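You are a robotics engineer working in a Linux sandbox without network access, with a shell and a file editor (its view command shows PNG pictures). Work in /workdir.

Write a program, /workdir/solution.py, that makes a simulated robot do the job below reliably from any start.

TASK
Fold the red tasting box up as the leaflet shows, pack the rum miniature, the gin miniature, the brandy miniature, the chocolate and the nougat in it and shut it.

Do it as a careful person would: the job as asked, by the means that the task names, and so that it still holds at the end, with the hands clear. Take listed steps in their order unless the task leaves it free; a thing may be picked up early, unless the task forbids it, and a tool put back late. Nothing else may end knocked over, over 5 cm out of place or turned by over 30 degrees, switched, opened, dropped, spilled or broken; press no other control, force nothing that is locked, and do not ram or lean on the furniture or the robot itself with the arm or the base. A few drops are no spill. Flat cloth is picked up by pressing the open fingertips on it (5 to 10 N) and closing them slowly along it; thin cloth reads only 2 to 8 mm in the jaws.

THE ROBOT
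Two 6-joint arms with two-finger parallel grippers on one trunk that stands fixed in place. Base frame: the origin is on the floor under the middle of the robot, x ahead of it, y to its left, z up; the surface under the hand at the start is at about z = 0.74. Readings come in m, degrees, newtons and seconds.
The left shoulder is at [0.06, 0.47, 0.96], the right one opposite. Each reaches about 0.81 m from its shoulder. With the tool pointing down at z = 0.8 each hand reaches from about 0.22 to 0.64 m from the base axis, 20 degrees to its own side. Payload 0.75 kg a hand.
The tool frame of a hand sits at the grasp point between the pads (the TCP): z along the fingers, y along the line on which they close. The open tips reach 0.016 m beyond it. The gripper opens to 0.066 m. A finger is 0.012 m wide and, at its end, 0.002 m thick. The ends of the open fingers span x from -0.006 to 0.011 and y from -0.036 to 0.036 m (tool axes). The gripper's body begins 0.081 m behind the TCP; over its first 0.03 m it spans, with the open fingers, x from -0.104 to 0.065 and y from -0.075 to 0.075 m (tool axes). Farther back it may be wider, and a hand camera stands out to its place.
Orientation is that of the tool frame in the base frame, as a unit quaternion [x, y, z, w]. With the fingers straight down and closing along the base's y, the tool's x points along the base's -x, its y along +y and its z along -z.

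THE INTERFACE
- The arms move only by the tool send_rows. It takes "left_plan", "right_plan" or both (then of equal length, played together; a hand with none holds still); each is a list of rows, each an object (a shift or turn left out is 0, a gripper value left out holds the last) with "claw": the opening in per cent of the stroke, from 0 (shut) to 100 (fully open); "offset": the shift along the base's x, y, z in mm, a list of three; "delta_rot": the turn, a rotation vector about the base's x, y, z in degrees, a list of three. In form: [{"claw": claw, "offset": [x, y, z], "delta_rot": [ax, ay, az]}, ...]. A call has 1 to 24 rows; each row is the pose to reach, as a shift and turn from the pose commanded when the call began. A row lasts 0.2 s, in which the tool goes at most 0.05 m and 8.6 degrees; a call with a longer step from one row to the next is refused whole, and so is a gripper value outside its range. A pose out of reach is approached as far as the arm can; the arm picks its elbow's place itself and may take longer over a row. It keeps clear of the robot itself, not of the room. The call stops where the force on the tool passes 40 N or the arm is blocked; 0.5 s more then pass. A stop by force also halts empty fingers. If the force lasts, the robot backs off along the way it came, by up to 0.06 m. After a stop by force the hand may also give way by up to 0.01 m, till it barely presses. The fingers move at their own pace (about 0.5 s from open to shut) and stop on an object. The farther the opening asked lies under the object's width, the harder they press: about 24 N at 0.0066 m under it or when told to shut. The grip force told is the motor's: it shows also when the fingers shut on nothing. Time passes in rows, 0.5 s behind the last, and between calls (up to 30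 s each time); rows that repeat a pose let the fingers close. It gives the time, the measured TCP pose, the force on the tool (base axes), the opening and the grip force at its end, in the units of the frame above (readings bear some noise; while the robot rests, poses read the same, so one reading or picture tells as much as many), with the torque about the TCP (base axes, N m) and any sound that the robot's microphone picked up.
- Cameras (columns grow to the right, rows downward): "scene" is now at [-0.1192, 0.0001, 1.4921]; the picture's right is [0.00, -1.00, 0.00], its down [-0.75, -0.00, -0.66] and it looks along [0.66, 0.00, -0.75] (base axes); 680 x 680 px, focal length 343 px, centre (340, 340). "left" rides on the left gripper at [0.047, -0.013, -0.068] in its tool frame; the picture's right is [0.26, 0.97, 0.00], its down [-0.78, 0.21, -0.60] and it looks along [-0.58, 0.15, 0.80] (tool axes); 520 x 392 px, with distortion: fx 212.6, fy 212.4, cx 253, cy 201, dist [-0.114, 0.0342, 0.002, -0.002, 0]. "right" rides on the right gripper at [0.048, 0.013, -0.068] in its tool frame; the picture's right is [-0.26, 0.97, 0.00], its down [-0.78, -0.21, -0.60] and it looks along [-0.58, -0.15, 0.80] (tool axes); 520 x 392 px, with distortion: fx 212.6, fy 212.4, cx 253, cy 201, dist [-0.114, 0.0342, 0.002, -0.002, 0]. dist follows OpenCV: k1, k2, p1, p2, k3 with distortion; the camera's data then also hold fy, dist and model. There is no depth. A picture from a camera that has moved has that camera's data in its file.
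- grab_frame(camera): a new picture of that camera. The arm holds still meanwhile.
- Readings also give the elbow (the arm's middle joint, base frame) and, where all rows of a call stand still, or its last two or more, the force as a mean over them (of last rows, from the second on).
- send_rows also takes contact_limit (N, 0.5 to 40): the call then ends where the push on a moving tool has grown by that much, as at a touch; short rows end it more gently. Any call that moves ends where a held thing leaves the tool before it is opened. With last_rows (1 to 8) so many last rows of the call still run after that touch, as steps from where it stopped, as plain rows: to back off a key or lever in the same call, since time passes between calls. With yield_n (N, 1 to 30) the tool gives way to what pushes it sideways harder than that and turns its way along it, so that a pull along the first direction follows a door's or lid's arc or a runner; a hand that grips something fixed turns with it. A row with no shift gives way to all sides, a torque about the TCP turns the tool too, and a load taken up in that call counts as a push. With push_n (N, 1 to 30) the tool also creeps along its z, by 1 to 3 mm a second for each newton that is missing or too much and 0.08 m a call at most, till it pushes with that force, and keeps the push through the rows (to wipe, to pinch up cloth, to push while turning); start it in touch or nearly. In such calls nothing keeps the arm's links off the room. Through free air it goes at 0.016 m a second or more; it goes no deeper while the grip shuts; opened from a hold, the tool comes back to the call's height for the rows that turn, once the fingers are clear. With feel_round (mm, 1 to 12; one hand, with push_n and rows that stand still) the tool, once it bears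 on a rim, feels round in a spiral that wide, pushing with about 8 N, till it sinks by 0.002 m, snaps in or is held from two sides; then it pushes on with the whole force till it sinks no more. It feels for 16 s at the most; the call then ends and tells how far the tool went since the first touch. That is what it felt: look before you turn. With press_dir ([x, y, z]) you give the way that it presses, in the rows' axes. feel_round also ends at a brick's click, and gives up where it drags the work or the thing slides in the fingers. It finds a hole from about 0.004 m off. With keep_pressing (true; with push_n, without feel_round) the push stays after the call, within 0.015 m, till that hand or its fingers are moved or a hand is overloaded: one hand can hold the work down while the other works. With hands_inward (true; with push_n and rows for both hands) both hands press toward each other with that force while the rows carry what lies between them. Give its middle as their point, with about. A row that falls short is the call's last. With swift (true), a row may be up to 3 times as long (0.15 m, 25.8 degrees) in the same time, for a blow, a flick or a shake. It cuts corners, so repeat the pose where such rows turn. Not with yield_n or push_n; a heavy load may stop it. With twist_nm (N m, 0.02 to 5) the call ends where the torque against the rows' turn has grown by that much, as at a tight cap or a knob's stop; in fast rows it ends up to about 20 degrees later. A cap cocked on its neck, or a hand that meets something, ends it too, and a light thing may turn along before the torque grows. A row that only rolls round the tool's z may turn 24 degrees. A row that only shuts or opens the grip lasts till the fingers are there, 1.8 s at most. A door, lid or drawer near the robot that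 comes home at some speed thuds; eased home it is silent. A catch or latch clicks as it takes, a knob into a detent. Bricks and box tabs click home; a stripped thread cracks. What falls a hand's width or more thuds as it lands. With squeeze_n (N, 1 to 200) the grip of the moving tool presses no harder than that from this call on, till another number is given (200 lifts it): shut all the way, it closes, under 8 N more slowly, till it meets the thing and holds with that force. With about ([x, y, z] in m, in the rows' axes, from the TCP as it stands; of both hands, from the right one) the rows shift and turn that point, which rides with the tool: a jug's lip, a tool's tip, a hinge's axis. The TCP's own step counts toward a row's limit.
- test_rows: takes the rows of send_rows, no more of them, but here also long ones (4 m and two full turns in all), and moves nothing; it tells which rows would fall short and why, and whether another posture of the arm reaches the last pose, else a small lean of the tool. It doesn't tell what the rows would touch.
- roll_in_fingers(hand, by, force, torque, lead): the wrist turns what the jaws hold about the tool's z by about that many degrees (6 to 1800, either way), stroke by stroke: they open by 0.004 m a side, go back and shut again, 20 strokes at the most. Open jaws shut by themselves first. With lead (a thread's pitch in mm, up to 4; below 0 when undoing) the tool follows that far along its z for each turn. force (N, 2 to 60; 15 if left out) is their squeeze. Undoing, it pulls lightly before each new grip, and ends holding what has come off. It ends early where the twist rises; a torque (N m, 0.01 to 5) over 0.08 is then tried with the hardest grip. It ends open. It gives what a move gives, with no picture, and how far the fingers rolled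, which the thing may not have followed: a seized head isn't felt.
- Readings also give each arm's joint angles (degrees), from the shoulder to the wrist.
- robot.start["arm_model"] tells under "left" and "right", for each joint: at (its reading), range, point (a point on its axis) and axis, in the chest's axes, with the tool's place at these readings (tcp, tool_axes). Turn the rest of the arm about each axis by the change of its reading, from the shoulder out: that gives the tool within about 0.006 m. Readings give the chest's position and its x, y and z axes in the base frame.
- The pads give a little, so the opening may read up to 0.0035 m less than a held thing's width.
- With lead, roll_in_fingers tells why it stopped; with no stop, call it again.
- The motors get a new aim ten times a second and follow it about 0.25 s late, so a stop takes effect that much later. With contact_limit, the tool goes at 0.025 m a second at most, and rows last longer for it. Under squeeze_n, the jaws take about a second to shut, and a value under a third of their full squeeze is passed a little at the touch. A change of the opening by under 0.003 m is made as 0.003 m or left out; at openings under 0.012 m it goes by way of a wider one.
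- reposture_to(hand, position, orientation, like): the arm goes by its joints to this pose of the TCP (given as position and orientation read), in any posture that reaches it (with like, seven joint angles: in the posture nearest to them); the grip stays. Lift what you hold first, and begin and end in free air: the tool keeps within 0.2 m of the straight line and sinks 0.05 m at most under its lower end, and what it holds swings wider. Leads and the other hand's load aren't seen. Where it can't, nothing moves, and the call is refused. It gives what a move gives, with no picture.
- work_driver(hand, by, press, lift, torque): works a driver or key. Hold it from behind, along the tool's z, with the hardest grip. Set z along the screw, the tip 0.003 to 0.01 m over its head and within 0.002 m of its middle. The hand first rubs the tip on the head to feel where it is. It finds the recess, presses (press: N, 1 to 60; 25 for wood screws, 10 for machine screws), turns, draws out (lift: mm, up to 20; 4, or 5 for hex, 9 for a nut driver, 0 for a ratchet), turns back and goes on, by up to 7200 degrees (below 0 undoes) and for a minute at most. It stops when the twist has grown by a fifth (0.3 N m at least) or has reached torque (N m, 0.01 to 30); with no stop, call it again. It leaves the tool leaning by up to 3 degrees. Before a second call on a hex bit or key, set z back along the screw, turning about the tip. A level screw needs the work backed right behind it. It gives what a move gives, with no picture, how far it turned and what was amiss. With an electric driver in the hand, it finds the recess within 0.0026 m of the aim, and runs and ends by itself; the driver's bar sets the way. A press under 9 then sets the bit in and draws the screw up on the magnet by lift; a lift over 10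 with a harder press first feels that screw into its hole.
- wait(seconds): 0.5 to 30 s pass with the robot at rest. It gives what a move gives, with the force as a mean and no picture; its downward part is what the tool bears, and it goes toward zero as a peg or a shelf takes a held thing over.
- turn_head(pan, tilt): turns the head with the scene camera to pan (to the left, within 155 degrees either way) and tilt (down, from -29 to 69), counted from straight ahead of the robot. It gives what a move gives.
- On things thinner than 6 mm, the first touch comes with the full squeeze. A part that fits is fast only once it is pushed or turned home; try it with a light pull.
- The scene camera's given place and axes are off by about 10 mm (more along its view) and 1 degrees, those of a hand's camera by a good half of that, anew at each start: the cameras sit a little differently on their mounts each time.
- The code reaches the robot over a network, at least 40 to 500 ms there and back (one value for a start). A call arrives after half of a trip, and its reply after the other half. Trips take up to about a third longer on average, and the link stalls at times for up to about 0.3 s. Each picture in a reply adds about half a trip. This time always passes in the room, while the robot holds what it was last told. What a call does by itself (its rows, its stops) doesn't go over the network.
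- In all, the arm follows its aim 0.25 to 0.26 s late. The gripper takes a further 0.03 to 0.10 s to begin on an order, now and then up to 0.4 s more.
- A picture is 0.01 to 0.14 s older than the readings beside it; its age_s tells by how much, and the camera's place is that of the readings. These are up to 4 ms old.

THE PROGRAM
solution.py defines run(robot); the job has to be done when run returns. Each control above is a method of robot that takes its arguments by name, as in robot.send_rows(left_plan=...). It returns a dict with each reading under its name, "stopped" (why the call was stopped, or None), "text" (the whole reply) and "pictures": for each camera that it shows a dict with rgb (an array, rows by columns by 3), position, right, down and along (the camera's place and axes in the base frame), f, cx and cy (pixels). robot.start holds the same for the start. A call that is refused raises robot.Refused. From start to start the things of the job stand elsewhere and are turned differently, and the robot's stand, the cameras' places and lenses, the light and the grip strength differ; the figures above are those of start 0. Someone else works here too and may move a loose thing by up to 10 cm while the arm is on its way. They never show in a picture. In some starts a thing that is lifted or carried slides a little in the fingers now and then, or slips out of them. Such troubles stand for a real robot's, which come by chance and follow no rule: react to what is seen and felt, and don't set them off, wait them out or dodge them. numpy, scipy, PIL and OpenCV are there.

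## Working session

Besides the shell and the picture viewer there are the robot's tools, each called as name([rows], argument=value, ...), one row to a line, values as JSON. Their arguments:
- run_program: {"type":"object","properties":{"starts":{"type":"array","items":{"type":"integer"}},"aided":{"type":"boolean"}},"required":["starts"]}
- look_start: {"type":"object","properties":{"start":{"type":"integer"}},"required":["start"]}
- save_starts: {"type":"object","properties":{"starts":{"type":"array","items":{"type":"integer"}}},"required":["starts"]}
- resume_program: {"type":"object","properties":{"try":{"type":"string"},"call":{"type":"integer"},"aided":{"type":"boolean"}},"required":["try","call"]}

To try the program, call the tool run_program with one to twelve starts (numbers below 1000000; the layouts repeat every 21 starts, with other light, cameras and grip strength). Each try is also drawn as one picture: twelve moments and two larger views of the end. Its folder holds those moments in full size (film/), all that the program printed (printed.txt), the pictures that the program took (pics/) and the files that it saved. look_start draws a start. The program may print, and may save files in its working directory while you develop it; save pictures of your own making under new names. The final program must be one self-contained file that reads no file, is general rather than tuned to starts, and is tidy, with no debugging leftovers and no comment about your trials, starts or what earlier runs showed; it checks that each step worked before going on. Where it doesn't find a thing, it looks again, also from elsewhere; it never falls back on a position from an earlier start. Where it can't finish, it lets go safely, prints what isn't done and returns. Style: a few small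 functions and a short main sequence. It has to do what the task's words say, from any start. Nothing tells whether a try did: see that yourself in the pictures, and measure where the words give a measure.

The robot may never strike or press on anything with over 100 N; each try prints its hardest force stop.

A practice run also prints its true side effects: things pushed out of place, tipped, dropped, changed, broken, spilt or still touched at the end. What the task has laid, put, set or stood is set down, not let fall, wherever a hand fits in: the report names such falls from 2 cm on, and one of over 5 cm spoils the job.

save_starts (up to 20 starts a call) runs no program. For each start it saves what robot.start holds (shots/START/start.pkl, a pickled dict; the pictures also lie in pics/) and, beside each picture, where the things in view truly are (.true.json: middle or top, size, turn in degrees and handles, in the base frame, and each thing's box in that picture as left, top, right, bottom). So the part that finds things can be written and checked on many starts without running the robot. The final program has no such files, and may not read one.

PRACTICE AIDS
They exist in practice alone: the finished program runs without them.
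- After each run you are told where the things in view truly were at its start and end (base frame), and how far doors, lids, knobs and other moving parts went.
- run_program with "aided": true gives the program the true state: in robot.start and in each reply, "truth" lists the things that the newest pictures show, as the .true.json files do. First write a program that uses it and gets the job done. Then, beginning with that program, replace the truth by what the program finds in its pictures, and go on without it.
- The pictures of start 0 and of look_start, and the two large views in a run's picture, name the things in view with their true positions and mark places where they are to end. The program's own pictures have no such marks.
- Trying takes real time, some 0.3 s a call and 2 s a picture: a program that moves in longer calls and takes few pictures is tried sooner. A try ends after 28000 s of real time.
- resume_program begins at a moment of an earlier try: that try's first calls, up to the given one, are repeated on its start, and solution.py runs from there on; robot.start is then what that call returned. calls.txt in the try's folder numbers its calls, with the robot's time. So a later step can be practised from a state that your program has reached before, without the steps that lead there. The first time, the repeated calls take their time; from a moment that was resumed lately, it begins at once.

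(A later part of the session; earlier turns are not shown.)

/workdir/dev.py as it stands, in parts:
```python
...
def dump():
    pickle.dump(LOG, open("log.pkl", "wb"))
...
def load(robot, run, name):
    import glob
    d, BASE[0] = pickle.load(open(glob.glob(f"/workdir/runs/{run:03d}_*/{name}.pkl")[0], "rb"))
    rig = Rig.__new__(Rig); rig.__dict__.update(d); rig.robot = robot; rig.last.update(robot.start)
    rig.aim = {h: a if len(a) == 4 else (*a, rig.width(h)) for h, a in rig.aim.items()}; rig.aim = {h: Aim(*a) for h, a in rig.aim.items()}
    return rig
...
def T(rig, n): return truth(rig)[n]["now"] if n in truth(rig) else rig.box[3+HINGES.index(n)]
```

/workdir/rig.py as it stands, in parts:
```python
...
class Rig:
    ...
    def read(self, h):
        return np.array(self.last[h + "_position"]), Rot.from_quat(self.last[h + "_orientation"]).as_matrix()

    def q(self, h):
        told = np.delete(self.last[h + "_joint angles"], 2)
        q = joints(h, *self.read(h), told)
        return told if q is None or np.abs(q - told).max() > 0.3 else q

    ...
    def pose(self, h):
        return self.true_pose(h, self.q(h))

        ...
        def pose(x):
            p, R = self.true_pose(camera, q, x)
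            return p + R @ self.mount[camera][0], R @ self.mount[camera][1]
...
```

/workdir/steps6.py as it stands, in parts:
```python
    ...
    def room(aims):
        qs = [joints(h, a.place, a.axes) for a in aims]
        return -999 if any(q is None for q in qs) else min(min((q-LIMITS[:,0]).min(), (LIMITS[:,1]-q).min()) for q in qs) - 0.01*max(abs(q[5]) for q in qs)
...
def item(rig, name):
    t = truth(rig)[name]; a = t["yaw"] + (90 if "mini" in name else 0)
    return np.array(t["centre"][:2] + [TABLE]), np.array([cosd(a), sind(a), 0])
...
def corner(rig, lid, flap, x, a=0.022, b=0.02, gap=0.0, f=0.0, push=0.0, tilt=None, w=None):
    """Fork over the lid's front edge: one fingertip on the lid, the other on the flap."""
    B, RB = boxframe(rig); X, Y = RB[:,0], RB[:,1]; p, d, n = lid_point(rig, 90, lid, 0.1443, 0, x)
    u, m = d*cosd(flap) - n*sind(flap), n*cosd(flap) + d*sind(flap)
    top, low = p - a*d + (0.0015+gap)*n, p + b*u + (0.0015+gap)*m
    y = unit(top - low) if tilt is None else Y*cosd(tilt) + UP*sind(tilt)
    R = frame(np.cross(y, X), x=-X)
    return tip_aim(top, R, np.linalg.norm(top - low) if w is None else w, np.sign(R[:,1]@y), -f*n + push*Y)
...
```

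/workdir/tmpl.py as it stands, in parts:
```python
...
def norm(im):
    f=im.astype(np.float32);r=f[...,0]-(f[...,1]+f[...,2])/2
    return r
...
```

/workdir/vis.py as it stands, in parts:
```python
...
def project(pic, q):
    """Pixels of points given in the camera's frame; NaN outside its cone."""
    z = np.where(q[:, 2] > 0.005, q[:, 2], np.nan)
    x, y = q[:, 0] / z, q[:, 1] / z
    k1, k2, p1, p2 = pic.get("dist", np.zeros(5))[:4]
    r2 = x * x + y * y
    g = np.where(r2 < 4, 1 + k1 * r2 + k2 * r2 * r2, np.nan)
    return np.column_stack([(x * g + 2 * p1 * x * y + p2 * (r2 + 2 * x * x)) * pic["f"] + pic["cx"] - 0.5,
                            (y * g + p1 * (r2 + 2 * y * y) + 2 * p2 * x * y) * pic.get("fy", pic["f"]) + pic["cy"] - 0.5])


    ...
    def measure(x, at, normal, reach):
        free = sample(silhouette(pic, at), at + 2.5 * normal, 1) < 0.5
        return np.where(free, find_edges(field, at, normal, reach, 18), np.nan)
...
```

View /workdir/v/a.png

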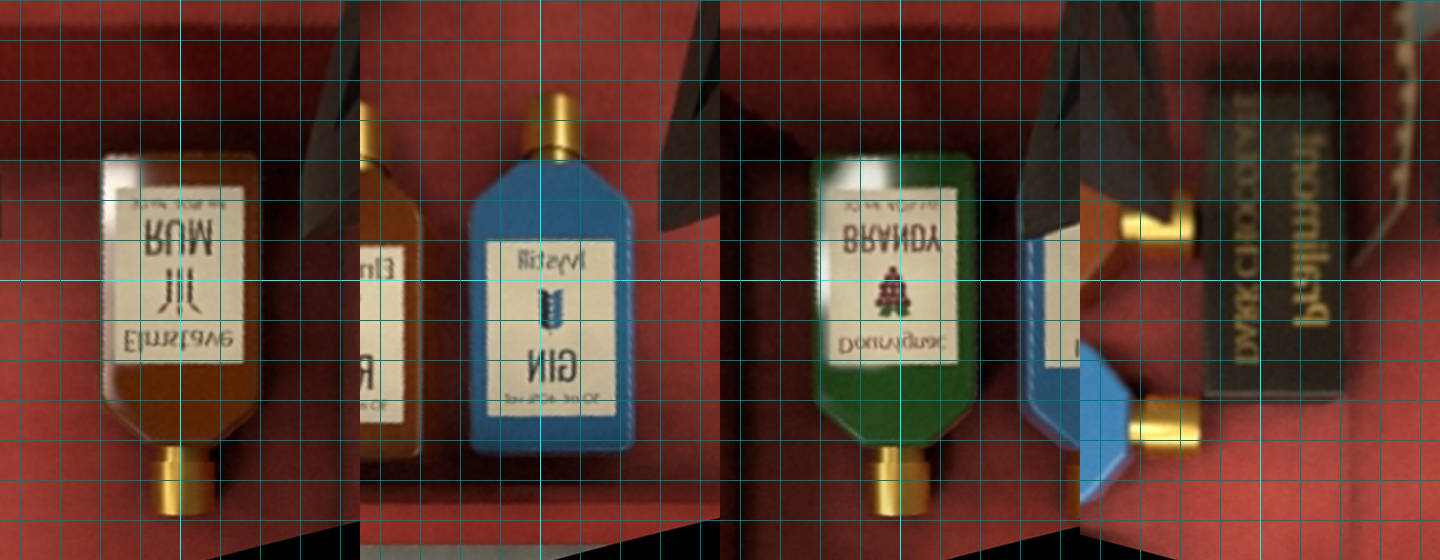

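```bash
cd /workdir && mkdir -p old src && mv e[0-9]*.py an[0-9].py steps*.py old/ && cp lib.py vis.py rig.py fold.py dev.py mk old/
cat > src/a_base.py <<'E'
"""Folds the red tasting box, packs it and shuts it.

Lengths are in mm, angles in degrees and forces in N; heights count from the table top. The work is laid out for a lid
that lies to the robot's left. Where it lies to the right, readings, pictures and moves pass through a mirror."""
import re
from collections import namedtuple

import cv2
import numpy as np
from scipy.ndimage import map_coordinates
from scipy.spatial.transform import Rotation

X, Y, UP = np.eye(3)
TABLE_HEIGHT = 740.0


class Failed(Exception):
    """A step can't be finished."""


class Halted(Failed):
    """The robot cut a move short."""


# ------------------------------------------------------------------------------------------------ geometry
def sind(angle):
    return np.sin(np.radians(angle))


def cosd(angle):
    return np.cos(np.radians(angle))


def unit(vector):
    return np.asarray(vector, float) / np.linalg.norm(vector)


def turn(vector):
    """The rotation matrix of a rotation vector."""
    return cv2.Rodrigues(np.radians(vector))[0]


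def rotvec(matrix):
    return np.degrees(Rotation.from_matrix(matrix).as_rotvec())


def wrapped(angle):
    return (angle + 180) % 360 - 180


def frame(z, x=None, y=None):
    """Axes with the given z, and x or y as near to the given direction as can be."""
    z = unit(z)
    y = unit(np.cross(z, x) if y is None else y - z * (y @ z))
    return np.column_stack([np.cross(y, z), y, z])


def leaning(toward, angle):
    """Straight down, tipped by angle toward a level direction."""
    return unit(toward) * sind(angle) - UP * cosd(angle)


def lying(x, y, yaw, z=0.0):
    """The pose (origin, axes) of a thing that lies level."""
    return np.array([x, y, z], float), turn(UP * yaw)


def nudged(pose, error):
    return pose[0] + error[:3], Rotation.from_rotvec(np.radians(error[3:])).as_matrix() @ pose[1]


# ------------------------------------------------------------------------------------------------ the arms' build
LIMITS = np.array([[-175, 175], [-104, 70], [25, 178], [-175, 175], [-105, 126], [-175, 175]], float)
LINKS = np.array([[0, 0, 0], [59.5, 0, 300], [0, 0, 200], [0, 0, 100], [0, 0, 100], [0, 0, 100]])
WRIST_UP = np.array([0, 0, 0, 0, 9999, 0])
OPEN = 66.0
TIP = np.array([4.2, 0, 16])


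def shoulder(side):
    return np.array([60, 470 * side, 960 - TABLE_HEIGHT])


def joints(side, place, axes, near=WRIST_UP):
    """Joint angles for a tool pose, in the wrist posture nearest to near; None if the arm is too short."""
    wrist = place - 200 * axes[:, 2] - shoulder(side)
    upper, fore, skew = np.hypot(59.5, 300), 300, np.arctan2(59.5, 300)
    c = (wrist @ wrist - upper ** 2 - fore ** 2) / (2 * upper * fore)
    if abs(c) > 1:
        return None
    bend = np.arccos(c)
    lift = np.arctan2(np.hypot(*wrist[:2]), wrist[2]) - np.arctan2(fore * np.sin(bend), upper + fore * c) - skew
    pan, lift, elbow = np.degrees([np.arctan2(wrist[1], wrist[0]), lift, bend + skew])
    rest = (turn(UP * pan) @ turn(Y * (lift + elbow))).T @ axes
    postures = np.degrees([[-side * np.arctan2(s * rest[1, 2], s * rest[0, 2]), s * np.arccos(np.clip(rest[2, 2], -1, 1)),
                            -side * np.arctan2(s * rest[2, 1], -s * rest[2, 0])] for s in (1, -1)])
    return np.r_[-side * pan, lift, elbow, min(postures, key=lambda v: np.square(v - near[3:]).sum())]


def chain(side, q):
    """A point on each joint's axis, those axes, and the tool's pose, for joint angles q."""
    place, axes, points, hinges = shoulder(side), np.eye(3), [], []
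    for angle, hinge, link in zip(q, (-side * UP, Y, Y, -side * UP, Y, -side * UP), LINKS):
        points.append(place)
        hinges.append(axes @ hinge)
        axes = axes @ turn(hinge * angle)
        place = place + axes @ link
    return np.array(points), np.array(hinges), (place, axes)


def wind_up(side, q, load):
    """Degrees by which the soft joints' aims must lead for the tool to exert load = [force, torque about the TCP]."""
    points, hinges, (place, _) = chain(side, q)
    return ((np.cross(place - points, load[:3]) + load[3:]) * hinges).sum(1) * [0.45, 0.25, 0.22, 0.8, 0.36, 1.5] / 1000


def droop(side, q):
    """Degrees by which each joint sinks under the arm's own weight."""
    points, hinges, (place, axes) = chain(side, q)
    masses = ((1, 0.3 * points[1] + 0.7 * points[2], 0.8), (2, points[3], 0.85), (4, place - 110 * axes[:, 2], 0.85))
    torque = sum((np.cross(at - points, -9.8 * kg * UP) * hinges).sum(1) * (np.arange(6) <= k) for k, at, kg in masses)
    return torque * [0, 0.135, 0.16, 0.6, 0.2, 0] / 1000


# ------------------------------------------------------------------------------------------------ the things' shapes
BOARD = 3.0
Panel = namedtuple("Panel", "parent crease away outline")


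def both_halves(half):
    return half + [(-x, y) for x, y in half[::-1]]


def blank_panels():
    """The flat blank: the origin is the bottom's middle and y runs toward the lid. Outlines go anticlockwise."""
    panels = {
        "bottom": (None, (0, 0), (0, 1), both_halves([(101.5, -76.5), (101.5, 76.5)])),
        "front": ("bottom", (0, -76.5), (0, -1), both_halves([(102.6, -124), (102.6, -76.5)])),
        "rim": ("front", (0, -124), (0, -1), both_halves([(98.5, -131), (99, -124)])),
        "inner": ("rim", (0, -131), (0, -1), both_halves(
            [(38.3, -177.1), (40.3, -180), (71.4, -180), (73.4, -177.1), (95.8, -177.1), (98.5, -131)])),
        "back": ("bottom", (0, 76.5), (0, 1), both_halves([(101, 76.5), (101, 124)])),
        "lid": ("back", (0, 124), (0, 1), both_halves([(97.3, 124), (97.3, 268.3)])),
        "flap": ("lid", (0, 268.3), (0, 1), both_halves([(92.2, 268.3), (80.3, 307.7)])),
    }
    for s, tag in ((-1, "near "), (1, "far ")):
        for name, parent, crease, away, outline in (
            ("side", "bottom", (101.5, 0), (1, 0), [(101.5, -73.5), (149.3, -73.5), (149.3, 73.5), (101.5, 73.5)]),
            ("front ear", tag + "side", (126, -73.5), (0, -1),
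             [(104.8, -132.9), (137.4, -132.9), (147.4, -112.6), (147.4, -73.5), (104.8, -73.5)]),
            ("back ear", tag + "side", (126, 73.5), (0, 1),
             [(104.8, 73.5), (147.4, 73.5), (147.4, 109.1), (137.4, 129.1), (104.8, 129.1)]),
            ("wing", "lid", (97.3, 200), (1, 0), [(97.3, 131.2), (107.6, 134.4), (118.4, 143.8), (127.7, 157.3),
                                                  (136.8, 175.3), (136.8, 245.9), (97.3, 261.4)]),
        ):
            panels[tag + name] = (parent, (s * crease[0], crease[1]), (s * away[0], away[1]),
                                  [(s * x, y) for x, y in outline[::s]])
    return {name: Panel(parent, np.array([*crease, 0.0]), np.array([*away, 0.0]), np.pad(outline, ((0, 0), (0, 1))))
            for name, (parent, crease, away, outline) in panels.items()}


PANELS = blank_panels()
BOX_STATE = ["x", "y", "yaw"] + list(PANELS)[1:]


def panel_poses(box):
    """For a state of the box, each panel's pose, which carries points of the flat blank into the room."""
    poses = {"bottom": lying(*box[:3], BOARD / 2)}
    for name, angle in zip(BOX_STATE[3:], box[3:]):
        parent, crease, away, _ = PANELS[name]
        origin, axes = poses[parent]
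        fold = turn([angle * away[1], -angle * away[0], 0])
        poses[name] = origin + axes @ (crease - fold @ crease), axes @ fold
    return poses


def within(outline, points):
    """Which points lie within a flat outline's convex hull."""
    hull = cv2.convexHull(np.float32(outline[:, :2]))[:, 0]
    sides, to = np.roll(hull, -1, 0) - hull, points[:, None, :2] - hull
    return (sides[:, 0] * to[..., 1] >= sides[:, 1] * to[..., 0]).all(1)


def rim_samples(outline):
    """Points along an outline, the direction it runs in at each, and whether it is a cut edge there."""
    points, runs = [], []
    for a, b in zip(outline, np.roll(outline, -1, 0)):
        n = int(np.linalg.norm(b - a) / 4)
        points += [a + (b - a) * (i + 0.5) / n for i in range(n)]
        runs += [unit(b - a)] * n
    beyond = points + np.cross(runs, UP)
    return np.array(points), np.array(runs), ~np.any([within(p.outline, beyond) for p in PANELS.values()], axis=0)


RIMS = {name: rim_samples(panel.outline) for name, panel in PANELS.items()}


def prism(half, low, high):
    """The corners of an upright prism that is symmetric about the x axis."""
    return np.array([(x, s * y, z) for x, y in half for s in (1, -1) for z in (low, high)], float)


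Item = namedtuple("Item", "width solids colours")
BOTTLE = [prism([(-46.5, 20.5), (15, 20.5), (28, 8)], 1, 19), prism([(-37.5, 16), (6.5, 16)], 20, 20),
          prism([(29, 7), (46.5, 7)], 5, 15)]
CARTON = [prism([(-42.5, 18), (42.5, 18)], 0, 19)]
ITEMS = {"rum miniature": Item(42, BOTTLE, ("amber", "white", "gold")),
         "gin miniature": Item(42, BOTTLE, ("blue", "white", "gold")),
         "brandy miniature": Item(42, BOTTLE, ("green", "white", "gold")),
         "chocolate": Item(36, CARTON, ("black",)), "nougat": Item(36, CARTON, ("cream",))}
E
cat > src/b_see.py <<'E'


# ------------------------------------------------------------------------------------------------ seeing
Picture = namedtuple("Picture", "rgb pose focus centre dist close")


def picture(data, flip):
    """A camera's data in this program's units, mirrored if flip is -1."""
    mirror, (k1, k2, p1, p2) = np.array([1, flip, 1]), data.get("dist", np.zeros(4))[:4]
    rgb = np.float32(data["rgb"][:, ::flip])
    place = 1000 * mirror * data["position"] - TABLE_HEIGHT * UP
    centre = np.array([data["cx"] if flip > 0 else rgb.shape[1] - data["cx"], data["cy"]]) - 0.5
    return Picture(rgb, (place, frame(mirror * data["along"], y=mirror * data["down"])),
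                   np.array([data["f"], data.get("fy", data["f"])]), centre, (k1, k2, p1, flip * p2), "dist" in data)


def project(pic, points):
    """Pixels of points given in the camera's frame; NaN outside its cone."""
    x, y = points[:, :2].T / np.where(points[:, 2] > 5, points[:, 2], np.nan)
    k1, k2, p1, p2 = pic.dist
    r2 = x * x + y * y
    gain = np.where(r2 < 4, 1 + k1 * r2 + k2 * r2 * r2, np.nan)
    return np.column_stack([x * gain + 2 * p1 * x * y + p2 * (r2 + 2 * x * x),
                            y * gain + p1 * (r2 + 2 * y * y) + 2 * p2 * x * y]) * pic.focus + pic.centre


def sample(image, pixels, fill=np.nan):
    at = np.nan_to_num(pixels, nan=-9)
    return map_coordinates(image, [at[..., 1], at[..., 0]], order=1, cval=fill, output=np.float32)


def find_edges(field, at, normal, reach, least):
    """Along each normal, how far off the field falls most steeply (NaN where it doesn't)."""
    steps = np.arange(-reach - 1.5, reach + 1.6, 0.5)
    profile = sample(field, at[:, None] + normal[:, None] * steps[:, None])
    fall, steps = np.nan_to_num(profile[:, :-4] - profile[:, 4:], nan=-999), steps[3:-3]
    before, here, after = fall[:, :-2], fall[:, 1:-1], fall[:, 2:]
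    peak = (here >= np.maximum(before, after)) & (np.minimum(before, after) > -999) & (here > least)
    best = np.arange(len(at)), (peak * here * np.exp(-0.5 * (steps / reach) ** 2)).argmax(1)
    fine = 0.25 * (before - after)[best] / np.minimum((before - 2 * here + after)[best], -1e-6)
    return np.where(peak[best], steps[best[1]] + fine, np.nan)


def fit_edges(pic, model, measure, mean, cov, reaches, start=None):
    """Robustly updates an estimate (mean, cov) so that a model's edges lie on those of a picture.

    model(x) gives edge points and tangents in the camera's frame; measure(x, pixels, normals, reach) tells how far
    along its normal each edge really lies."""
    x, prior = np.array(mean if start is None else start, float), np.linalg.inv(cov)
    probes = np.diag(np.sqrt(np.diag(cov)) * 1e-3)
    for reach in reaches:
        points, tangents = model(x)
        at = project(pic, points)
        along = project(pic, points + 0.1 * tangents) - at
        normal = along[:, ::-1] * [-1, 1] / np.linalg.norm(along, axis=1)[:, None]
        offset = measure(x, at, normal, reach)
        ok = np.isfinite(offset)
        slopes = np.nan_to_num([((project(pic, model(x + e)[0][ok]) - at[ok]) * normal[ok]).sum(1) / e.sum() for e in probes])
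        step = np.zeros(len(x))
        for scale in reach * np.array([0.6, 0.4, 0.25, 0.25]):
            weighted = slopes * (1 + ((offset[ok] - step @ slopes) / scale) ** 2) ** -2 / (2 * scale) ** 2
            info = prior + weighted @ slopes.T
            step = np.linalg.solve(info, weighted @ offset[ok] + prior @ (mean - x))
        x = x + step
    return x, np.linalg.inv(info)


def find_mount(pic, nominal, opening):
    """Where a hand's camera really sits in the tool frame, from the outlines of the open fingers."""
    points, tangents = [], []
    for s in (1, -1):
        for a, b, n in (((15.28, 15.09, -14), (9.11, 2.37, 16), 20), ((9.11, 0, 16), (-0.57, 0, 16.05), 4),
                        ((-0.57, 0, 16.05), (-18.57, 4.95, -34), 25)):
            a, b = ((end + Y * opening / 2) * [1, s, 1] for end in (a, b))
            points += [a + (b - a) * (i + 0.8) / (n + 0.6) for i in range(n)]
            tangents += [s * unit(b - a)] * n
    darkness = -60 * np.log(pic.rgb.max(2) + 30)

    def model(x):
        place, axes = nudged(nominal, x)
        return (points - place) @ axes, tangents @ axes

    error, _ = fit_edges(pic, model, lambda x, at, normal, reach: find_edges(darkness, at, normal, reach, 9), np.zeros(6),
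                         np.diag(np.square([4, 4, 6, 0.3, 0.3, 0.3])), (30, 24, 16, 9, 5, 3, 2))
    return nudged(nominal, error)


def redness(rgb, grain):
    """How red each pixel is; NaN on and beside black parts over grain pixels wide, which hide what lies behind."""
    red = rgb @ np.float32([1, -1.5, 0.5])
    black = np.uint8((rgb.max(2) < 85) & (red < 0.25 * rgb[..., 0] + 4))
    kernel = np.ones((grain, grain))
    return np.where(cv2.dilate(cv2.morphologyEx(black, cv2.MORPH_OPEN, kernel), kernel), np.nan, red)


def box_edges(box, eye, face=1):
    """Points and tangents along the rims of the panels' faces toward a camera (face -1: away), in its frame."""
    points, tangents = [], []
    for name, (origin, axes) in panel_poses(box).items():
        toward = np.sign((eye[0] - origin) @ axes[:, 2])
        points.append((RIMS[name][0] + face * toward * BOARD / 2 * UP) @ axes.T + origin)
        tangents.append(toward * RIMS[name][1] @ axes.T)
    return (np.vstack(points) - eye[0]) @ eye[1], np.vstack(tangents) @ eye[1]


def visible_edges(pic, box, eye, at, normal):
    """Which rim points show as an end of the red: those on the silhouette, and unhidden ones beside a cut face."""
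    mask = np.zeros(pic.rgb.shape[:2], np.uint8)
    for rim in np.split(at, np.cumsum([len(r[0]) for r in RIMS.values()])[:-1]):
        rim = rim[np.isfinite(rim[:, 0])]
        if len(rim) > 2:
            cv2.fillPoly(mask, [np.int32(np.round(16 * rim))], 1, shift=4)
    on_outline = sample(cv2.morphologyEx(mask, cv2.MORPH_CLOSE, np.ones((3, 3))), at + 2.5 * normal, 1) < 0.5
    band = ((project(pic, box_edges(box, eye, -1)[0]) - at) * normal).sum(1)
    by_cut = np.concatenate([r[2] for r in RIMS.values()]) & (band > 2.5)
    rays = box_edges(box, eye)[0] @ eye[1].T
    for name, (origin, axes) in panel_poses(box).items():
        start, local = (eye[0] - origin) @ axes, rays @ axes
        share = -start[2] / (local[:, 2] + 1e-9)
        by_cut &= ~((0 < share) & (share < 0.97) & within(PANELS[name].outline, start + share[:, None] * local))
    return on_outline | by_cut


class Plan:
    """A picture redrawn as if seen from straight above, on the level of the point middle."""

    def __init__(self, pic, middle, half, cell):
        self.eye, self.cell, self.corner = pic.pose[0], cell, middle - half * (X + Y)
        n = 2 * int(half / cell) + 1
        self.points = self.corner + cell * np.moveaxis(np.mgrid[:n, :n, :1], 0, -1)[:, :, 0]
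        at = project(pic, (self.points.reshape(-1, 3) - self.eye) @ pic.pose[1]).reshape(n, n, 2)
        self.rgb = np.dstack([sample(pic.rgb[..., k], at, 0) for k in range(3)])

    def draw(self, solids):
        """The cells that convex solids cover, as the camera sees them."""
        mask = np.zeros(self.rgb.shape[:2], np.float32)
        for corners in solids:
            rays = corners - self.eye
            cells = (self.eye + rays * (self.corner[2] - self.eye[2]) / np.minimum(rays[:, 2:], -1) - self.corner) / self.cell
            cv2.fillConvexPoly(mask, cv2.convexHull(np.int32(16 * cells[:, 1::-1])), 1, shift=4)
        return mask

    def match(self, evidence, stencils, slack):
        """The score, index and shift of the stencil that fits the evidence best within slack of where it is drawn."""
        k = int(slack / self.cell)
        scores = np.array([cv2.matchTemplate(evidence, s[k:-k, k:-k], cv2.TM_CCORR) for s in stencils])
        index, *cell = np.unravel_index(scores.argmax(), scores.shape)
        return scores.max(), index, self.cell * (np.array(cell) - k)

    def red(self):
        """1 where the box's red shows, -1 where it doesn't, 0 where that can't be told."""
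        share = redness(self.rgb, 3) / (self.rgb[..., 0] + 1)
        return np.float32(np.nan_to_num(np.clip(8 * (share - 0.4), -1, 1)))


def box_solids(box):
    return [PANELS[name].outline @ axes.T + origin for name, (origin, axes) in panel_poses(box).items()]


def match_box(pic, box, slack, yaws):
    """The box's state with the place and yaw at which it covers the red best, and the share that red bears out."""
    plan = Plan(pic, np.r_[box[:2], 0], 340 + slack, 4)
    states = [np.r_[box[:2], box[2] + yaw, box[3:]] for yaw in yaws]
    stencils = [plan.draw(box_solids(state)) for state in states]
    score, index, shift = plan.match(plan.red(), stencils, slack)
    return np.r_[box[:2] + shift, states[index][2:]], score / stencils[index].sum()


def match_hinge(pics, box, name, doubt):
    """The angle of a hinge at which the box covers the red in some pictures best."""
    index, angles = BOX_STATE.index(name), np.arange(0, 120, 3)
    origin, axes = panel_poses(box)[name]
    scores = -20 * np.square((angles - box[index]) / doubt)
    for pic in pics:
        plan = Plan(pic, (origin + axes @ PANELS[name].crease) * (X + Y), 200, 2)
        red = plan.red()
        scores += [(plan.draw(box_solids(np.r_[box[:index], a, box[index + 1:]])) * red).sum() for a in angles]
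    return angles[scores.argmax()]
E
cat > t1.py <<'E'
exec(open('src/a_base.py').read()+open('src/b_see.py').read())
import pickle,json,time,sys
np.set_printoptions(precision=2,suppress=True,linewidth=200)
out={}
for s in range(21):
    st=pickle.load(open(f'shots/{s}/start.pkl','rb')); T={t['name']:t for t in json.load(open(f'shots/{s}/pics/000_scene.true.json'))['things']}
    pic=picture(st['pictures']['scene'],1); t0=time.time()
    box,share=match_box(pic,np.r_[400,0,np.zeros(15)],260,range(0,360,4)); t1=time.time()
    b=T['red tasting box']; true=np.r_[np.array(b['centre'][:2])*1000,b['yaw']]
    field=redness(pic.rgb,3)
    eye=lambda x:nudged(pic.pose,x[17:])
    mean=np.r_[true,np.zeros(20)]; cov=np.diag(np.square([.3,.3,.3]+[.01]*14+[10]*3+[.8]*3))
    x0=np.r_[box,np.zeros(6)]
    x,c=fit_edges(pic,lambda x:box_edges(x[:17],eye(x)),lambda x,at,n,r:np.where(visible_edges(pic,x[:17],eye(x),at,n),find_edges(field,at,n,r,18),np.nan),mean,cov,(14,10,7,4,2.5,2))
    print(s,round(share,2),box[:2]-true[:2],wrapped(box[2]-true[2]),x[17:],round(t1-t0,2),round(time.time()-t1,2))
    out[s]=pic._replace(pose=eye(x)),T
pickle.dump({s:(tuple(p),T) for s,(p,T) in out.items()},open('cal.pkl','wb'))
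E
python3 t1.py
```

```text
0 0.85 [21. 27.] -1.0 [-0.99 -8.91 -0.95 -0.88  0.94 -0.63] 0.29 0.12
1 0.92 [12. -1.] 1.0 [-5.53 -0.51  5.7   0.33  0.42 -0.47] 0.27 0.13
2 0.81 [ -5. -16.] 0.0 [-6.54  4.29  2.79  0.44 -0.39  0.86] 0.27 0.13
3 0.89 [12. 25.] 2.0 [-4.26 -0.59 -1.03 -1.23  0.36 -0.6 ] 0.27 0.12
4 0.93 [-2. 22.] -2.0 [ 6.6  -7.19 -4.41 -1.56  0.1   0.64] 0.26 0.13
5 0.98 [22. -6.] -1.0 [10.35 -1.95 -7.68  0.3   1.32  0.25] 0.27 0.13
6 0.86 [-10.  16.] 1.0 [  3.27 -15.82   4.35   0.59  -0.14  -0.65] 0.27 0.12
7 0.87 [  4. -42.] -1.0 [-8.69 14.45 10.25  1.48  0.29  0.62] 0.27 0.12
8 0.79 [-5. 18.] 1.0 [-14.82  -7.5    9.62  -0.58  -0.64  -0.4 ] 0.26 0.12
9 0.77 [ 2. 13.] -1.0 [ 1.55 -4.72 -5.36 -0.84  0.15  0.16] 0.27 0.12
10 0.78 [30.  0.] -1.0 [  2.25  -0.15 -15.86  -0.08   0.93   0.07] 0.26 0.12
11 0.85 [ 5. -9.] 2.0 [-13.78   4.33  11.99   0.64   0.12  -0.23] 0.26 0.12
12 0.9 [18. -8.] 1.0 [-3.84  1.41 10.67  0.41  1.05 -0.16] 0.27 0.13
13 0.76 [ -8. -25.] -2.0 [-2.29  9.61  7.05  0.28  0.11  1.32] 0.27 0.12
14 0.82 [22.  7.] 0.0 [-6.89 -2.03  6.11 -0.31  0.86 -0.32] 0.27 0.12
15 0.82 [ -9. -17.] 0.0 [ 3.34  6.42  1.87  0.32 -0.28  0.71] 0.28 0.13
16 0.92 [13.  0.] 0.0 [  5.39  -3.12 -17.09   0.31   0.2   -0.17] 0.27 0.13
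17 0.82 [-11.  -3.] 2.0 [-6.08  3.54 12.37  0.57 -0.19 -0.64] 0.27 0.13
18 0.9 [18.  2.] 1.0 [-10.61   4.49  -0.03  -0.51   0.33  -0.15] 0.28 0.13
19 0.87 [ 1. 28.] 0.0 [ -4.05 -12.84  11.11  -1.27   0.18  -0.04] 0.28 0.13
20 0.84 [-10. -23.] -1.0 [-1.98  7.39  3.58  1.23 -0.39  0.02] 0.28 0.13
```

```bash
cd /workdir && cat > t2.py <<'E'
exec(open('src/a_base.py').read()+open('src/b_see.py').read())
import pickle,collections
np.set_printoptions(precision=2,suppress=True,linewidth=200)
C=pickle.load(open('cal.pkl','rb')); S=collections.defaultdict(list); tabs=[]
for s,(p,T) in C.items():
    pic=Picture(*p); big=Plan(pic,np.array([440,0,0.]),450,6); sel=(big.points[...,0]>300)&(big.points[...,0]<570)
    v=big.rgb[sel]; g=v[(v.min(1)>0.72*v.max(1))&(v.min(1)>70)]; table=np.median(g,0); tabs.append(table)
    S['table'].append(np.percentile(g/table,5,0)); S['table'].append(np.percentile(g/table,90,0))
    S['red'].append(np.median(big.rgb[big.red()>0.9],0)/table)
    S['plate'].append(np.median(big.rgb[(big.points[...,0]<200)&(big.points[...,0]>100)],0)/table)
    for n,it in ITEMS.items():
        if n not in T: continue
        t=T[n]; o,R=lying(t['centre'][0]*1000,t['centre'][1]*1000,t['yaw']+(90 if 'mini' in n else 0))
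        pl=Plan(pic,o+15*UP,70,1); ms=[pl.draw([k@R.T+o]) for k in it.solids]
        if len(ms)>1: ms[0]=ms[0]*(1-ms[1])
        for m,c in zip(ms,it.colours):
            m=cv2.erode(m,np.ones((5,5)))>0; S[c].append(np.median(pl.rgb[m],0)/table)
print(np.array(tabs).round().tolist())
for c,v in S.items():
    v=np.array(v); l=np.log(v); ch=np.column_stack([l[:,0]-l[:,1],l[:,2]-l[:,1],l[:,1]])
    print(c,np.median(v,0),'R/G,B/G,G pct',*np.percentile(ch,[10,50,90],0).T)
E
python3 t2.py
```

```text
[[139.0, 129.0, 113.0], [138.0, 132.0, 119.0], [137.0, 133.0, 116.0], [127.0, 128.0, 115.0], [121.0, 116.0, 106.0], [125.0, 122.0, 113.0], [149.0, 142.0, 119.0], [138.0, 134.0, 122.0], [150.0, 149.0, 131.0], [130.0, 122.0, 110.0], [133.0, 123.0, 109.0], [126.0, 121.0, 105.0], [122.0, 122.0, 115.0], [139.0, 136.0, 124.0], [148.0, 145.0, 129.0], [169.0, 169.0, 153.0], [178.0, 174.0, 156.0], [152.0, 150.0, 135.0], [133.0, 131.0, 122.0], [138.0, 138.0, 137.0], [120.0, 123.0, 116.0]]
table [0.97 0.97 0.97] R/G,B/G,G pct [-0.01  0.    0.01] [-0.02  0.    0.01] [-0.27 -0.04  0.13]
red [1.14 0.47 0.43] R/G,B/G,G pct [0.88 0.88 0.91] [-0.09 -0.08 -0.07] [-0.8  -0.75 -0.69]
plate [0.43 0.43 0.45] R/G,B/G,G pct [-0.01  0.    0.01] [0.04 0.04 0.05] [-0.87 -0.85 -0.76]
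amber [0.79 0.45 0.26] R/G,B/G,G pct [0.46 0.56 0.59] [-0.62 -0.53 -0.47] [-0.92 -0.8  -0.76]
white [1.67 1.65 1.59] R/G,B/G,G pct [-0.02  0.01  0.05] [-0.07 -0.04  0.01] [0.38 0.5  0.59]
gold [0.85 0.75 0.45] R/G,B/G,G pct [-0.08  0.13  0.26] [-0.68 -0.44 -0.03] [-0.5  -0.28  0.05]
blue [0.47 0.68 0.91] R/G,B/G,G pct [-0.5  -0.44 -0.37] [0.27 0.32 0.36] [-0.61 -0.39 -0.19]
green [0.39 0.54 0.33] R/G,B/G,G pct [-0.4  -0.33 -0.24] [-0.62 -0.54 -0.42] [-0.9  -0.61 -0.47]
black [0.35 0.3  0.24] R/G,B/G,G pct [0.13 0.14 0.15] [-0.26 -0.22 -0.19] [-1.31 -1.21 -1.12]
cream [1.46 1.35 1.11] R/G,B/G,G pct [0.06 0.07 0.08] [-0.22 -0.19 -0.18] [0.06 0.3  0.36]
```

```bash
cd /workdir && cat >> src/b_see.py <<'E'


# Logarithms of red over green, blue over green, and green, each taken relative to the table's colour.
COLOURS = {"table": (0, 0, -0.15), "red": (0.88, -0.08, -0.75), "amber": (0.6, -0.58, -0.8), "gold": (0.2, -0.6, -0.15),
           "blue": (-0.44, 0.32, -0.4), "green": (-0.33, -0.54, -0.6), "black": (0.08, -0.12, -1.25),
           "white": (0, -0.03, 0.55), "cream": (0.07, -0.2, 0.25)}


def table_colour(pic):
    rgb = Plan(pic, 430 * X, 400, 6).rgb[45:90].reshape(-1, 3)
    return np.median(rgb[rgb.min(1) > np.maximum(0.72 * rgb.max(1), 70)], axis=0)


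def colour_shares(rgb, table, names):
    """How much each pixel belongs to each of the named colours."""
    r, g, b = np.moveaxis(np.log((rgb + 1) / table), 2, 0)
    gaps = np.square((np.dstack([r - g, b - g, g])[:, :, None] - list(COLOURS.values())) / [0.12, 0.12, 0.25]).sum(3)
    weights = np.exp(0.5 * (gaps.min(2, keepdims=True) - gaps))
    shares = weights / weights.sum(2, keepdims=True) * rgb.any(2, keepdims=True)
    return np.float32(shares[..., [list(COLOURS).index(name) for name in names]])


def item_stencil(plan, item, spot):
    """Weights that reward each part's colour within that part, and punish it in a band around it."""
    origin, axes = lying(*spot)
    parts = [plan.draw([solid @ axes.T + origin]) for solid in item.solids]
    bands = [cv2.dilate(part, np.ones((2 * int(7 / plan.cell) + 1,) * 2)) - part for part in parts]
    parts[0] = np.maximum(parts[0] - sum(parts[1:]), 0)
    return np.dstack([part / (part.sum() + 1) - band / (band.sum() + 1) for part, band in zip(parts, bands)]) / len(parts)


def match_item(pic, table, item, spot, slack, yaws, cell, jaws=None):
    """Where near spot = (x, y, yaw, z) an item lies, and how well it shows there (0 to 1).

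    With jaws = (pose, opening), black counts only between the fingers."""
    plan = Plan(pic, np.array([*spot[:2], spot[3] + 15]), slack + 75, cell)
    evidence = colour_shares(plan.rgb, table, item.colours)
    if jaws and "black" in item.colours:
        (place, axes), opening = jaws
        evidence[np.abs((plan.points - place) @ axes[:, 1]) > opening / 2] = 0
    stencils = [item_stencil(plan, item, spot + [0, 0, yaw, 0]) for yaw in yaws]
    score, index, shift = plan.match(evidence, stencils, slack)
    return spot + [*shift, yaws[index], 0], score


def search_item(pic, table, item):
    """The best place for an item on the whole table, and how well it shows there."""
    found = []
    for y in (-330, 0, 330):
        spot, _ = match_item(pic, table, item, np.array([450.0, y, 0, 0]), 240, range(0, 360, 15), 3)
        found.append(match_item(pic, table, item, spot, 15, range(0, 360, 5), 1.5))
    return max(found, key=lambda match: match[1])
E
cat > t3.py <<'E'
exec(open('src/a_base.py').read()+open('src/b_see.py').read())
import pickle,time
np.set_printoptions(precision=0,suppress=True,linewidth=200)
C=pickle.load(open('cal.pkl','rb'))
for s,(p,T) in C.items():
    pic=Picture(*p); table=table_colour(pic); t0=time.time(); o=[]
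    for n,it in ITEMS.items():
        spot,sc=search_item(pic,table,it)
        if n not in T: o.append(f'-- {sc:.2f}'); continue
        t=T[n]; e=spot[:2]-np.array(t['centre'][:2])*1000; a=wrapped(spot[2]-t['yaw']-90) if 'mini' in n else wrapped(2*(spot[2]-t['yaw']))/2
        o.append(f'{sc:.2f} {np.linalg.norm(e):3.0f} {a:4.0f}')
    print(s,' | '.join(o),round(time.time()-t0,1))
E
python3 t3.py
```

```text
0 0.51   3    1 | 0.64   4    0 | 0.61   4   -1 | 0.86   1   -3 | 0.51   6   -2 4.4
1 0.63   4    2 | 0.60   5   -1 | 0.48   2   -1 | 0.79   3    3 | 0.47   3   -1 4.3
2 0.59   1    2 | 0.60   2    1 | 0.61   2   -1 | 0.77   2   -2 | 0.56   2    1 3.8
3 0.47   2    2 | 0.48   3    4 | 0.49   0    0 | 0.83   1   -3 | 0.51   5    0 3.8
4 0.52   1   -2 | 0.48   2    1 | 0.61   0    1 | 0.74   1   -2 | 0.54   4    1 3.8
5 0.57   2    2 | 0.54   2    0 | 0.42 141 -146 | 0.78   2   -4 | 0.56   4    2 3.9
6 0.58   5   -2 | 0.72   3    0 | 0.67   3   -1 | 0.79   3    3 | 0.65   1    2 4.0
7 0.51   2    0 | 0.52   1    0 | 0.56   0   -2 | 0.82   2    2 | 0.44   4   -1 4.4
8 0.61   3    1 | 0.61   2   -2 | 0.61   2   -2 | 0.81   1    1 | 0.55   2    2 4.3
9 0.55   2    0 | 0.56   3    1 | 0.33 153   63 | 0.60   5    3 | 0.43   3   -1 4.4
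10 0.52   3    2 | 0.58   2    3 | 0.45   1   -1 | 0.90   1   -1 | 0.57   2   -1 4.7
11 0.59   2   -3 | 0.62   2    0 | 0.56   0    0 | 0.75   2    4 | 0.49   6    1 4.2
12 0.42   3    0 | 0.53   3   -2 | 0.61   3    0 | 0.87   4    0 | 0.53   3   -2 4.3
13 0.42 180  122 | 0.54   2   -2 | 0.59   3   -4 | 0.79   2    2 | 0.50   2    0 4.1
14 0.55   1   -2 | 0.34 172   53 | 0.53   2    0 | 0.80   3   -2 | 0.29  11    6 4.1
15 0.55   2    3 | 0.53   3   -2 | 0.44   2    1 | 0.83   2   -2 | 0.53   6    2 4.3
16 0.56   1   -3 | 0.53   0   -1 | 0.58   2    2 | 0.82   3    1 | 0.52   3   -3 3.8
17 0.67   2    1 | 0.60   2   -2 | 0.58   1   -1 | 0.79   3    1 | 0.44   5   -2 3.8
18 0.49   4   -2 | 0.53   4    1 | 0.53   2    0 | 0.79   2   -5 | 0.63   5   -2 4.2
19 0.41   3    0 | 0.59   4   -1 | 0.61   5    1 | 0.88   1    1 | 0.15 677  -64 4.2
20 0.55   0   -1 | 0.59   2    0 | 0.66   1    2 | 0.78   3    0 | 0.53   7   -1 4.5
```

```bash
cd /workdir && python3 - <<'E'
import glob,pickle,re,collections
seen=collections.OrderedDict()
for f in sorted(glob.glob('runs/*/log.pkl')):
    try: L=pickle.load(open(f,'rb'))
    except Exception as e: continue
    for r,*c in L:
        t=r.get('text','')
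        for l in t.split('\n')+['STOPPED '+str(r.get('stopped'))]:
            if re.match(r'(left_|right_|t:|chest|head|truth|\s*$|\{|\[)',l): continue
            k=re.sub(r'[-\d.]+','#',l)
            if k not in seen: seen[k]=(f[5:8],l)
for k,(f,l) in seen.items(): print(f,l[:330])
E
```

```text
007 left joints allow a turn about the tool's z of: [250.0, -90.0]
007 STOPPED None
007 right joints allow a turn about the tool's z of: [180.0, -170.0]
007 stopped in row 8 (right hand): the force on the tool changed by as much as was asked; the commanded pose now lies on the row's line, as far along as the tool got
007 STOPPED stopped in row 8 (right hand): the force on the tool changed by as much as was asked; the commanded pose now lies on the row's line, as far along as the tool got
007 stopped in row 11 (left hand): the force on the tool changed by as much as was asked; the commanded pose now lies on the row's line, as far along as the tool got
007 STOPPED stopped in row 11 (left hand): the force on the tool changed by as much as was asked; the commanded pose now lies on the row's line, as far along as the tool got
007 taken
007 stops so far: 1, the hardest at 40 N
007 stopped in row 1 (left hand): the force on the tool passed its limit at 40 N (the readings are from after the stop); the commanded pose is now the measured one
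007 STOPPED stopped in row 1 (left hand): the force on the tool passed its limit at 40 N (the readings are from after the stop); the commanded pose is now the measured one
008 right hand out of reach, approached as far as the arm can: row 5 (row 5: the arm is stretched; short by 0.002 m and 4.0 degrees)
012 right hand out of reach, approached as far as the arm can: row 2 (row 2: the arm can't take that pose from this posture; short by 0.006 m and 3.0 degrees)
024 stopped in row 3 (right hand): the held thing left the tool; the commanded pose is now the measured one
024 STOPPED stopped in row 3 (right hand): the held thing left the tool; the commanded pose is now the measured one
035 stopped in row 3 (right hand): the force on the tool passed its limit at 40 N (the readings are from after the stop); the commanded pose is now the measured one
035 STOPPED stopped in row 3 (right hand): the force on the tool passed its limit at 40 N (the readings are from after the stop); the commanded pose is now the measured one
038 left hand out of reach, approached as far as the arm can: row 17 (row 17: the arm would meet the other arm; short by 0.008 m and 4.0 degrees)
042 left hand out of reach, approached as far as the arm can: row 10 (row 10: joint 6 at its end (1 is at the shoulder); short by 0.005 m and 3.0 degrees)
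042 left hand out of reach, approached as far as the arm can: row 2 (row 2: the arm can't take that pose from this posture; short by 0.004 m and 2.0 degrees)
047 right hand out of reach, approached as far as the arm can: row 1 (row 1: the arm would meet the other arm; short by 0.019 m and 1.0 degrees)
048 left hand out of reach, approached as far as the arm can: row 1 (row 1: the arm would meet the robot's body; short by 0.006 m and 0.0 degrees)
053 heard: click, click
056 stopped in row 5 (left hand): the held thing left the tool; the commanded pose is now the measured one
056 STOPPED stopped in row 5 (left hand): the held thing left the tool; the commanded pose is now the measured one
```

```bash
cd /workdir && for r in 062 063 053; do cut -c1-200 runs/${r}_*/printed.txt | head -24; echo; done
```

```text
l[-86. 188.  84.] F[-0.6  0.4 -1.6] -/0/81/-/81/86/- [0.366, 0.002, 0.741] 0 0
l[-83. 147. 136.] F[-0.7  1.5 -3.3] 62/2/81/-/81/-/- [0.366, 0.002, 0.741] 0 0
l[-78.  67. 154.] F[-2.3  5.   1. ] 90/7/81/-/81/-/- [0.366, 0.002, 0.741] 0 0
l[-74.  40. 150.] F[-2.4  5.1 -0.4] 90/22/81/-/81/-/- [0.366, 0.002, 0.741] 0 0
l[-70.   6. 131.] F[-2.9  6.9  1.2] 90/33/81/-/94/-/90 [0.367, 0.0, 0.741] 0 0
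CHECKPOINT a 565
l[-66.   8. 131.] F[-4.3  2.6  0.4] r[108. -11. 128.] F[11.1  3.9 -1.7] -/33/81/102/112/90/90 [0.371, -0.008, 0.741] -1 0
l[-63.   1. 121.] F[-3.7  7.2  2.3] r[108. -21. 115.] F[ 2.4 -2.5  3.4] -/43/81/101/118/89/89 [0.371, -0.008, 0.741] -1 0
l[-62. -10. 111.] F[-5.2  7.9  3.2] r[110. -31. 100.] F[ 4.5 -3.3  1.8] -/48/82/99/118/-/90 [0.372, -0.007, 0.741] -1 0
l[-62. -17.  98.] F[-6.   8.7  4.8] r[111. -40.  83.] F[ 5.2 -1.9 -0.6] -/56/83/95/118/-/90 [0.372, -0.006, 0.741] 0 0
l[-65. -19.  95.] F[ 0.5 -1.1  2.9] -/56/82/87/95/-/90 [0.371, -0.004, 0.741] 1 0
CHECKPOINT b 577
l[ -4. -12.  78.] F[-6.5  6.4  2.1] 90/73/82/-/87/-/90 [0.441, -0.002, 0.741] -2 0
CHECKPOINT c 584
l[-68. -13.  78.] F[-6.2  7.6  2.2] r[  3. -63.  81.] F[-4.6 -7.5  3.6] 86/78/81/-/87/-/89 [0.445, 0.0, 0.741] -1 0
l[-14. -26.  81.] F[-13.3  11.4  13.8] r[  9. -67.  76.] F[ 2.7 -1.6  3.2] 86/79/80/87/87/-/89 [0.459, -0.003, 0.741] -1 0
l[ -9. -27.  81.] F[-12.1  13.2  21.1] r[ 11. -68.  76.] F[-1.9 -7.8 12.6] 86/79/79/87/87/-/89 [0.462, -0.004, 0.741] -1 0
l[ -6. -29.  81.] F[-9.7  7.9 18. ] 86/79/78/87/87/-/89 [0.465, -0.006, 0.741] -1 0
CHECKPOINT d 589
l[ -3. -29.  58.] F[-9.4  8.2 11.4] 89/88/22/88/88/-/90 [0.466, -0.007, 0.741] -1 0
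l[ -2. -30.  55.] F[-1.9  2.2 23.6] 90/89/2/88/88/-/90 [0.466, -0.007, 0.741] -1 0
l[ -3. -30.  55.] F[-6.8  7.1 25.9] 90/89/-22/88/88/-/90 [0.466, -0.007, 0.741] -1 0
Traceback (most recent call last):

r[ 32. -43. 112.] F[2.  2.8 0.4] -/58/82/87/88/90/- [0.371, -0.004, 0.741] 1 0
r[ 32. -44. 112.] F[2.1 2.2 0.7] -/58/82/87/87/90/- [0.372, -0.004, 0.741] 0 0
l[27. 87. 31.] F[-1.1  1.8 -0.4] r[ 32. -44. 112.] F[0.9 2.2 0. ] -/58/82/87/87/90/- [0.372, -0.004, 0.741] 0 0
CHECKPOINT a 594
r[ 31. -46. 107.] F[ 4.4  7.9 -0.3] -/60/82/87/87/90/- [0.372, -0.004, 0.741] 0 0
l[24. 82. 32.] F[ 0.1  1.9 -1.2] r[ 33. -43. 102.] F[ 2.2  1.7 -0.7] -/65/105/87/87/90/- [0.372, -0.004, 0.741] 0 0
r[ 33. -48.  88.] F[ 0.6 -0.5  4. ] -/72/103/87/87/89/- [0.372, -0.004, 0.741] 0 0
r[ 33. -51.  77.] F[1.4 0.1 2.3] -/76/103/87/87/90/- [0.372, -0.004, 0.741] 0 0
r[ 32. -52.  69.] F[ 0.4 -0.1  3. ] -/79/103/87/87/90/- [0.372, -0.004, 0.741] 0 0
CHECKPOINT b 600
r[ 31. -64.  74.] F[-3.8 -4.3  0.7] 90/79/96/87/87/90/- [0.372, -0.004, 0.741] 0 0
r[ 31. -68.  62.] F[0.5 1.6 2.2] 90/84/95/88/88/90/- [0.372, -0.004, 0.741] 0 0
r[ 30. -70.  50.] F[1.1 1.3 3.2] 90/90/91/88/88/90/- [0.372, -0.004, 0.741] 0 0
r[ 30. -71.  45.] F[0.1 0.6 6.2] 90/92/88/88/88/90/- [0.372, -0.004, 0.741] 0 0
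r[ 30. -71.  45.] F[ 1.2  4.3 15.4] 90/92/88/88/88/90/- [0.372, -0.004, 0.741] 0 0
CHECKPOINT c 606
r[  37. -189.  131.] F[ 4.6  4.  -1.1] 90/92/88/88/88/90/- [0.372, -0.004, 0.741] 0 0
back=90 flap=88 front=89 hind+=90 inner=90 lid=92 rim=89 side+=90 side-=90 wing+=88 | [0.372, -0.004, 0.741] 0 0

STOP stopped in row 9 (left hand): the force on the tool passed its limit a []
[ 5. 57.] [ 8. 15.] -0.4 0.4 w14.9 g8 90.0/50.8/118.7 u14.4 z3.74 s87.7/87.7  1 0
[ 4. 57.] [ 9. 15.] 0.3 -0.1 w16.2 g4 90.4/44.3/122.3 u16.3 z4.73 s87.5/87.5  1 0
[ 2. 57.] [ 7. 14.] 1.5 -0.1 w12.2 g8 90.5/50.7/122.5 u11.2 z3.18 s87.7/87.7  1 0
[ 2. 57.] [ 8. 14.] 0.6 -0.7 w9.2 g10 90.6/56.3/121.5 u7.7 z2.34 s87.8/87.7  1 0
[ 3. 54.] [ 7. 14.] 32.3 -0.8 w8.9 g4 90.5/61.4/118.1 u6.6 z1.80 s88.0/88.0  1 0
[ 3. 54.] [ 7. 14.] 31.7 -2.0 w9.2 g4 90.5/70.3/109.8 u6.5 z0.80 s88.4/88.4  1 0
SOUND heard: click, click
[ 4. 53.] [7. 5.] 32.0 10.9 w9.2 g8 90.5/80.0/100.4 u6.5 z-0.34 s88.8/88.8  1 0
[ 4. 53.] [7. 5.] 31.5 8.4 w8.9 g6 90.5/80.0/100.4 u6.5 z-0.34 s88.8/88.8  1 0
[ 4. 53.] [7. 3.] 32.4 6.3 w9.2 g8 90.5/80.0/100.4 u6.5 z-0.34 s88.8/88.8  1 0
[ 4. 53.] [7. 2.] 31.3 6.9 w8.9 g7 90.5/80.1/100.4 u6.5 z-0.35 s88.8/88.8  1 0
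[ 4. 53.] [7. 1.] 31.3 5.8 w9.2 g7 90.5/80.1/100.3 u6.6 z-0.35 s88.8/88.8  1 0
[ 3. 53.] [4. 8.] 31.1 -1.6 w25.4 g0 90.5/80.2/98.8 u7.8 z-0.37 s88.8/88.8  0 0
[51. 91.] [ 5. 10.] -1.1 -2.1 w25.4 g0 89.5/80.2/98.9 u7.7 z-0.24 s88.8/88.8  0 0
fore-=90 front=90 hind+=85 hind-=84 inner=99 rim=80 side+=89 side-=89 | [0.364, 0.028, 0.742] 0 0
CHECKPOINT c 264
```

```bash
cd /workdir && ls src && python3 - <<'E'
import re
s=open('src/b_see.py').read()
s=s.replace("""    return np.dstack([part / (part.sum() + 1) - band / (band.sum() + 1) for part, band in zip(parts, bands)]) / len(parts)
""","""    weights = np.float32([0.6, 0.25, 0.15] if len(parts) > 1 else [1])
    return np.dstack([part / (part.sum() + 1) - band / (band.sum() + 1) for part, band in zip(parts, bands)]) * weights
""")
open('src/b_see.py','w').write(s)
E
python3 t3.py
```

```text
a_base.py
b_see.py
0 0.55   3   -4 | 0.72   4    0 | 0.65   4   -1 | 0.86   1   -3 | 0.51   6   -2 3.8
1 0.58   4   -3 | 0.68   5   -1 | 0.55   2   -1 | 0.79   3    3 | 0.47   3   -1 4.0
2 0.61   1    2 | 0.70   2    1 | 0.66   2   -1 | 0.77   2   -2 | 0.56   2    1 4.0
3 0.51   2    2 | 0.59   3    4 | 0.57   0    0 | 0.83   1   -3 | 0.51   5    0 4.5
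4 0.51   3   -2 | 0.57   2    1 | 0.62   0    1 | 0.74   1   -2 | 0.54   4    1 4.4
5 0.52   2   -3 | 0.62   2    0 | 0.28  31  179 | 0.78   2   -4 | 0.56   4    2 4.7
6 0.65   4   -2 | 0.77   3    0 | 0.71   4   -1 | 0.79   3    3 | 0.65   1    2 5.1
7 0.57   2    0 | 0.62   1    0 | 0.61   2    3 | 0.82   2    2 | 0.44   4   -1 4.8
8 0.64   3    1 | 0.69   2   -2 | 0.69   2    3 | 0.81   1    1 | 0.55   2    2 4.7
9 0.60   2    0 | 0.66   3    1 | 0.68   3    3 | 0.60   5    3 | 0.43   3   -1 4.4
10 0.54   3    2 | 0.65   2    3 | 0.54   1   -1 | 0.90   1   -1 | 0.57   2   -1 4.7
11 0.64   2    2 | 0.71   2    0 | 0.62   0    0 | 0.75   2    4 | 0.49   6    1 4.8
12 0.46   2    0 | 0.61   3   -2 | 0.60   3    0 | 0.87   4    0 | 0.53   3   -2 5.1
13 0.40   2    2 | 0.55   2   -2 | 0.57   2   -4 | 0.79   2    2 | 0.50   2    0 4.3
14 0.60   1   -2 | 0.22 172   53 | 0.60   2    0 | 0.80   3   -2 | 0.29  11    6 4.6
15 0.52   2   -2 | 0.65   1   -2 | 0.55   2   -4 | 0.83   2   -2 | 0.53   6    2 5.0
16 0.60   1   -3 | 0.68   0   -1 | 0.63   2    2 | 0.82   3    1 | 0.52   3   -3 5.0
17 0.63   2    1 | 0.72   2   -2 | 0.68   1   -1 | 0.79   3    1 | 0.44   5   -2 5.0
18 0.54   4    3 | 0.65   4    1 | 0.59   2    0 | 0.79   2   -5 | 0.63   5   -2 4.9
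19 0.46   3    0 | 0.69   4   -1 | 0.65   5    1 | 0.88   1    1 | 0.15 677  -64 5.0
20 0.58   2   -1 | 0.69   2    0 | 0.69   1    2 | 0.78   3    0 | 0.53   7   -1 4.8
```

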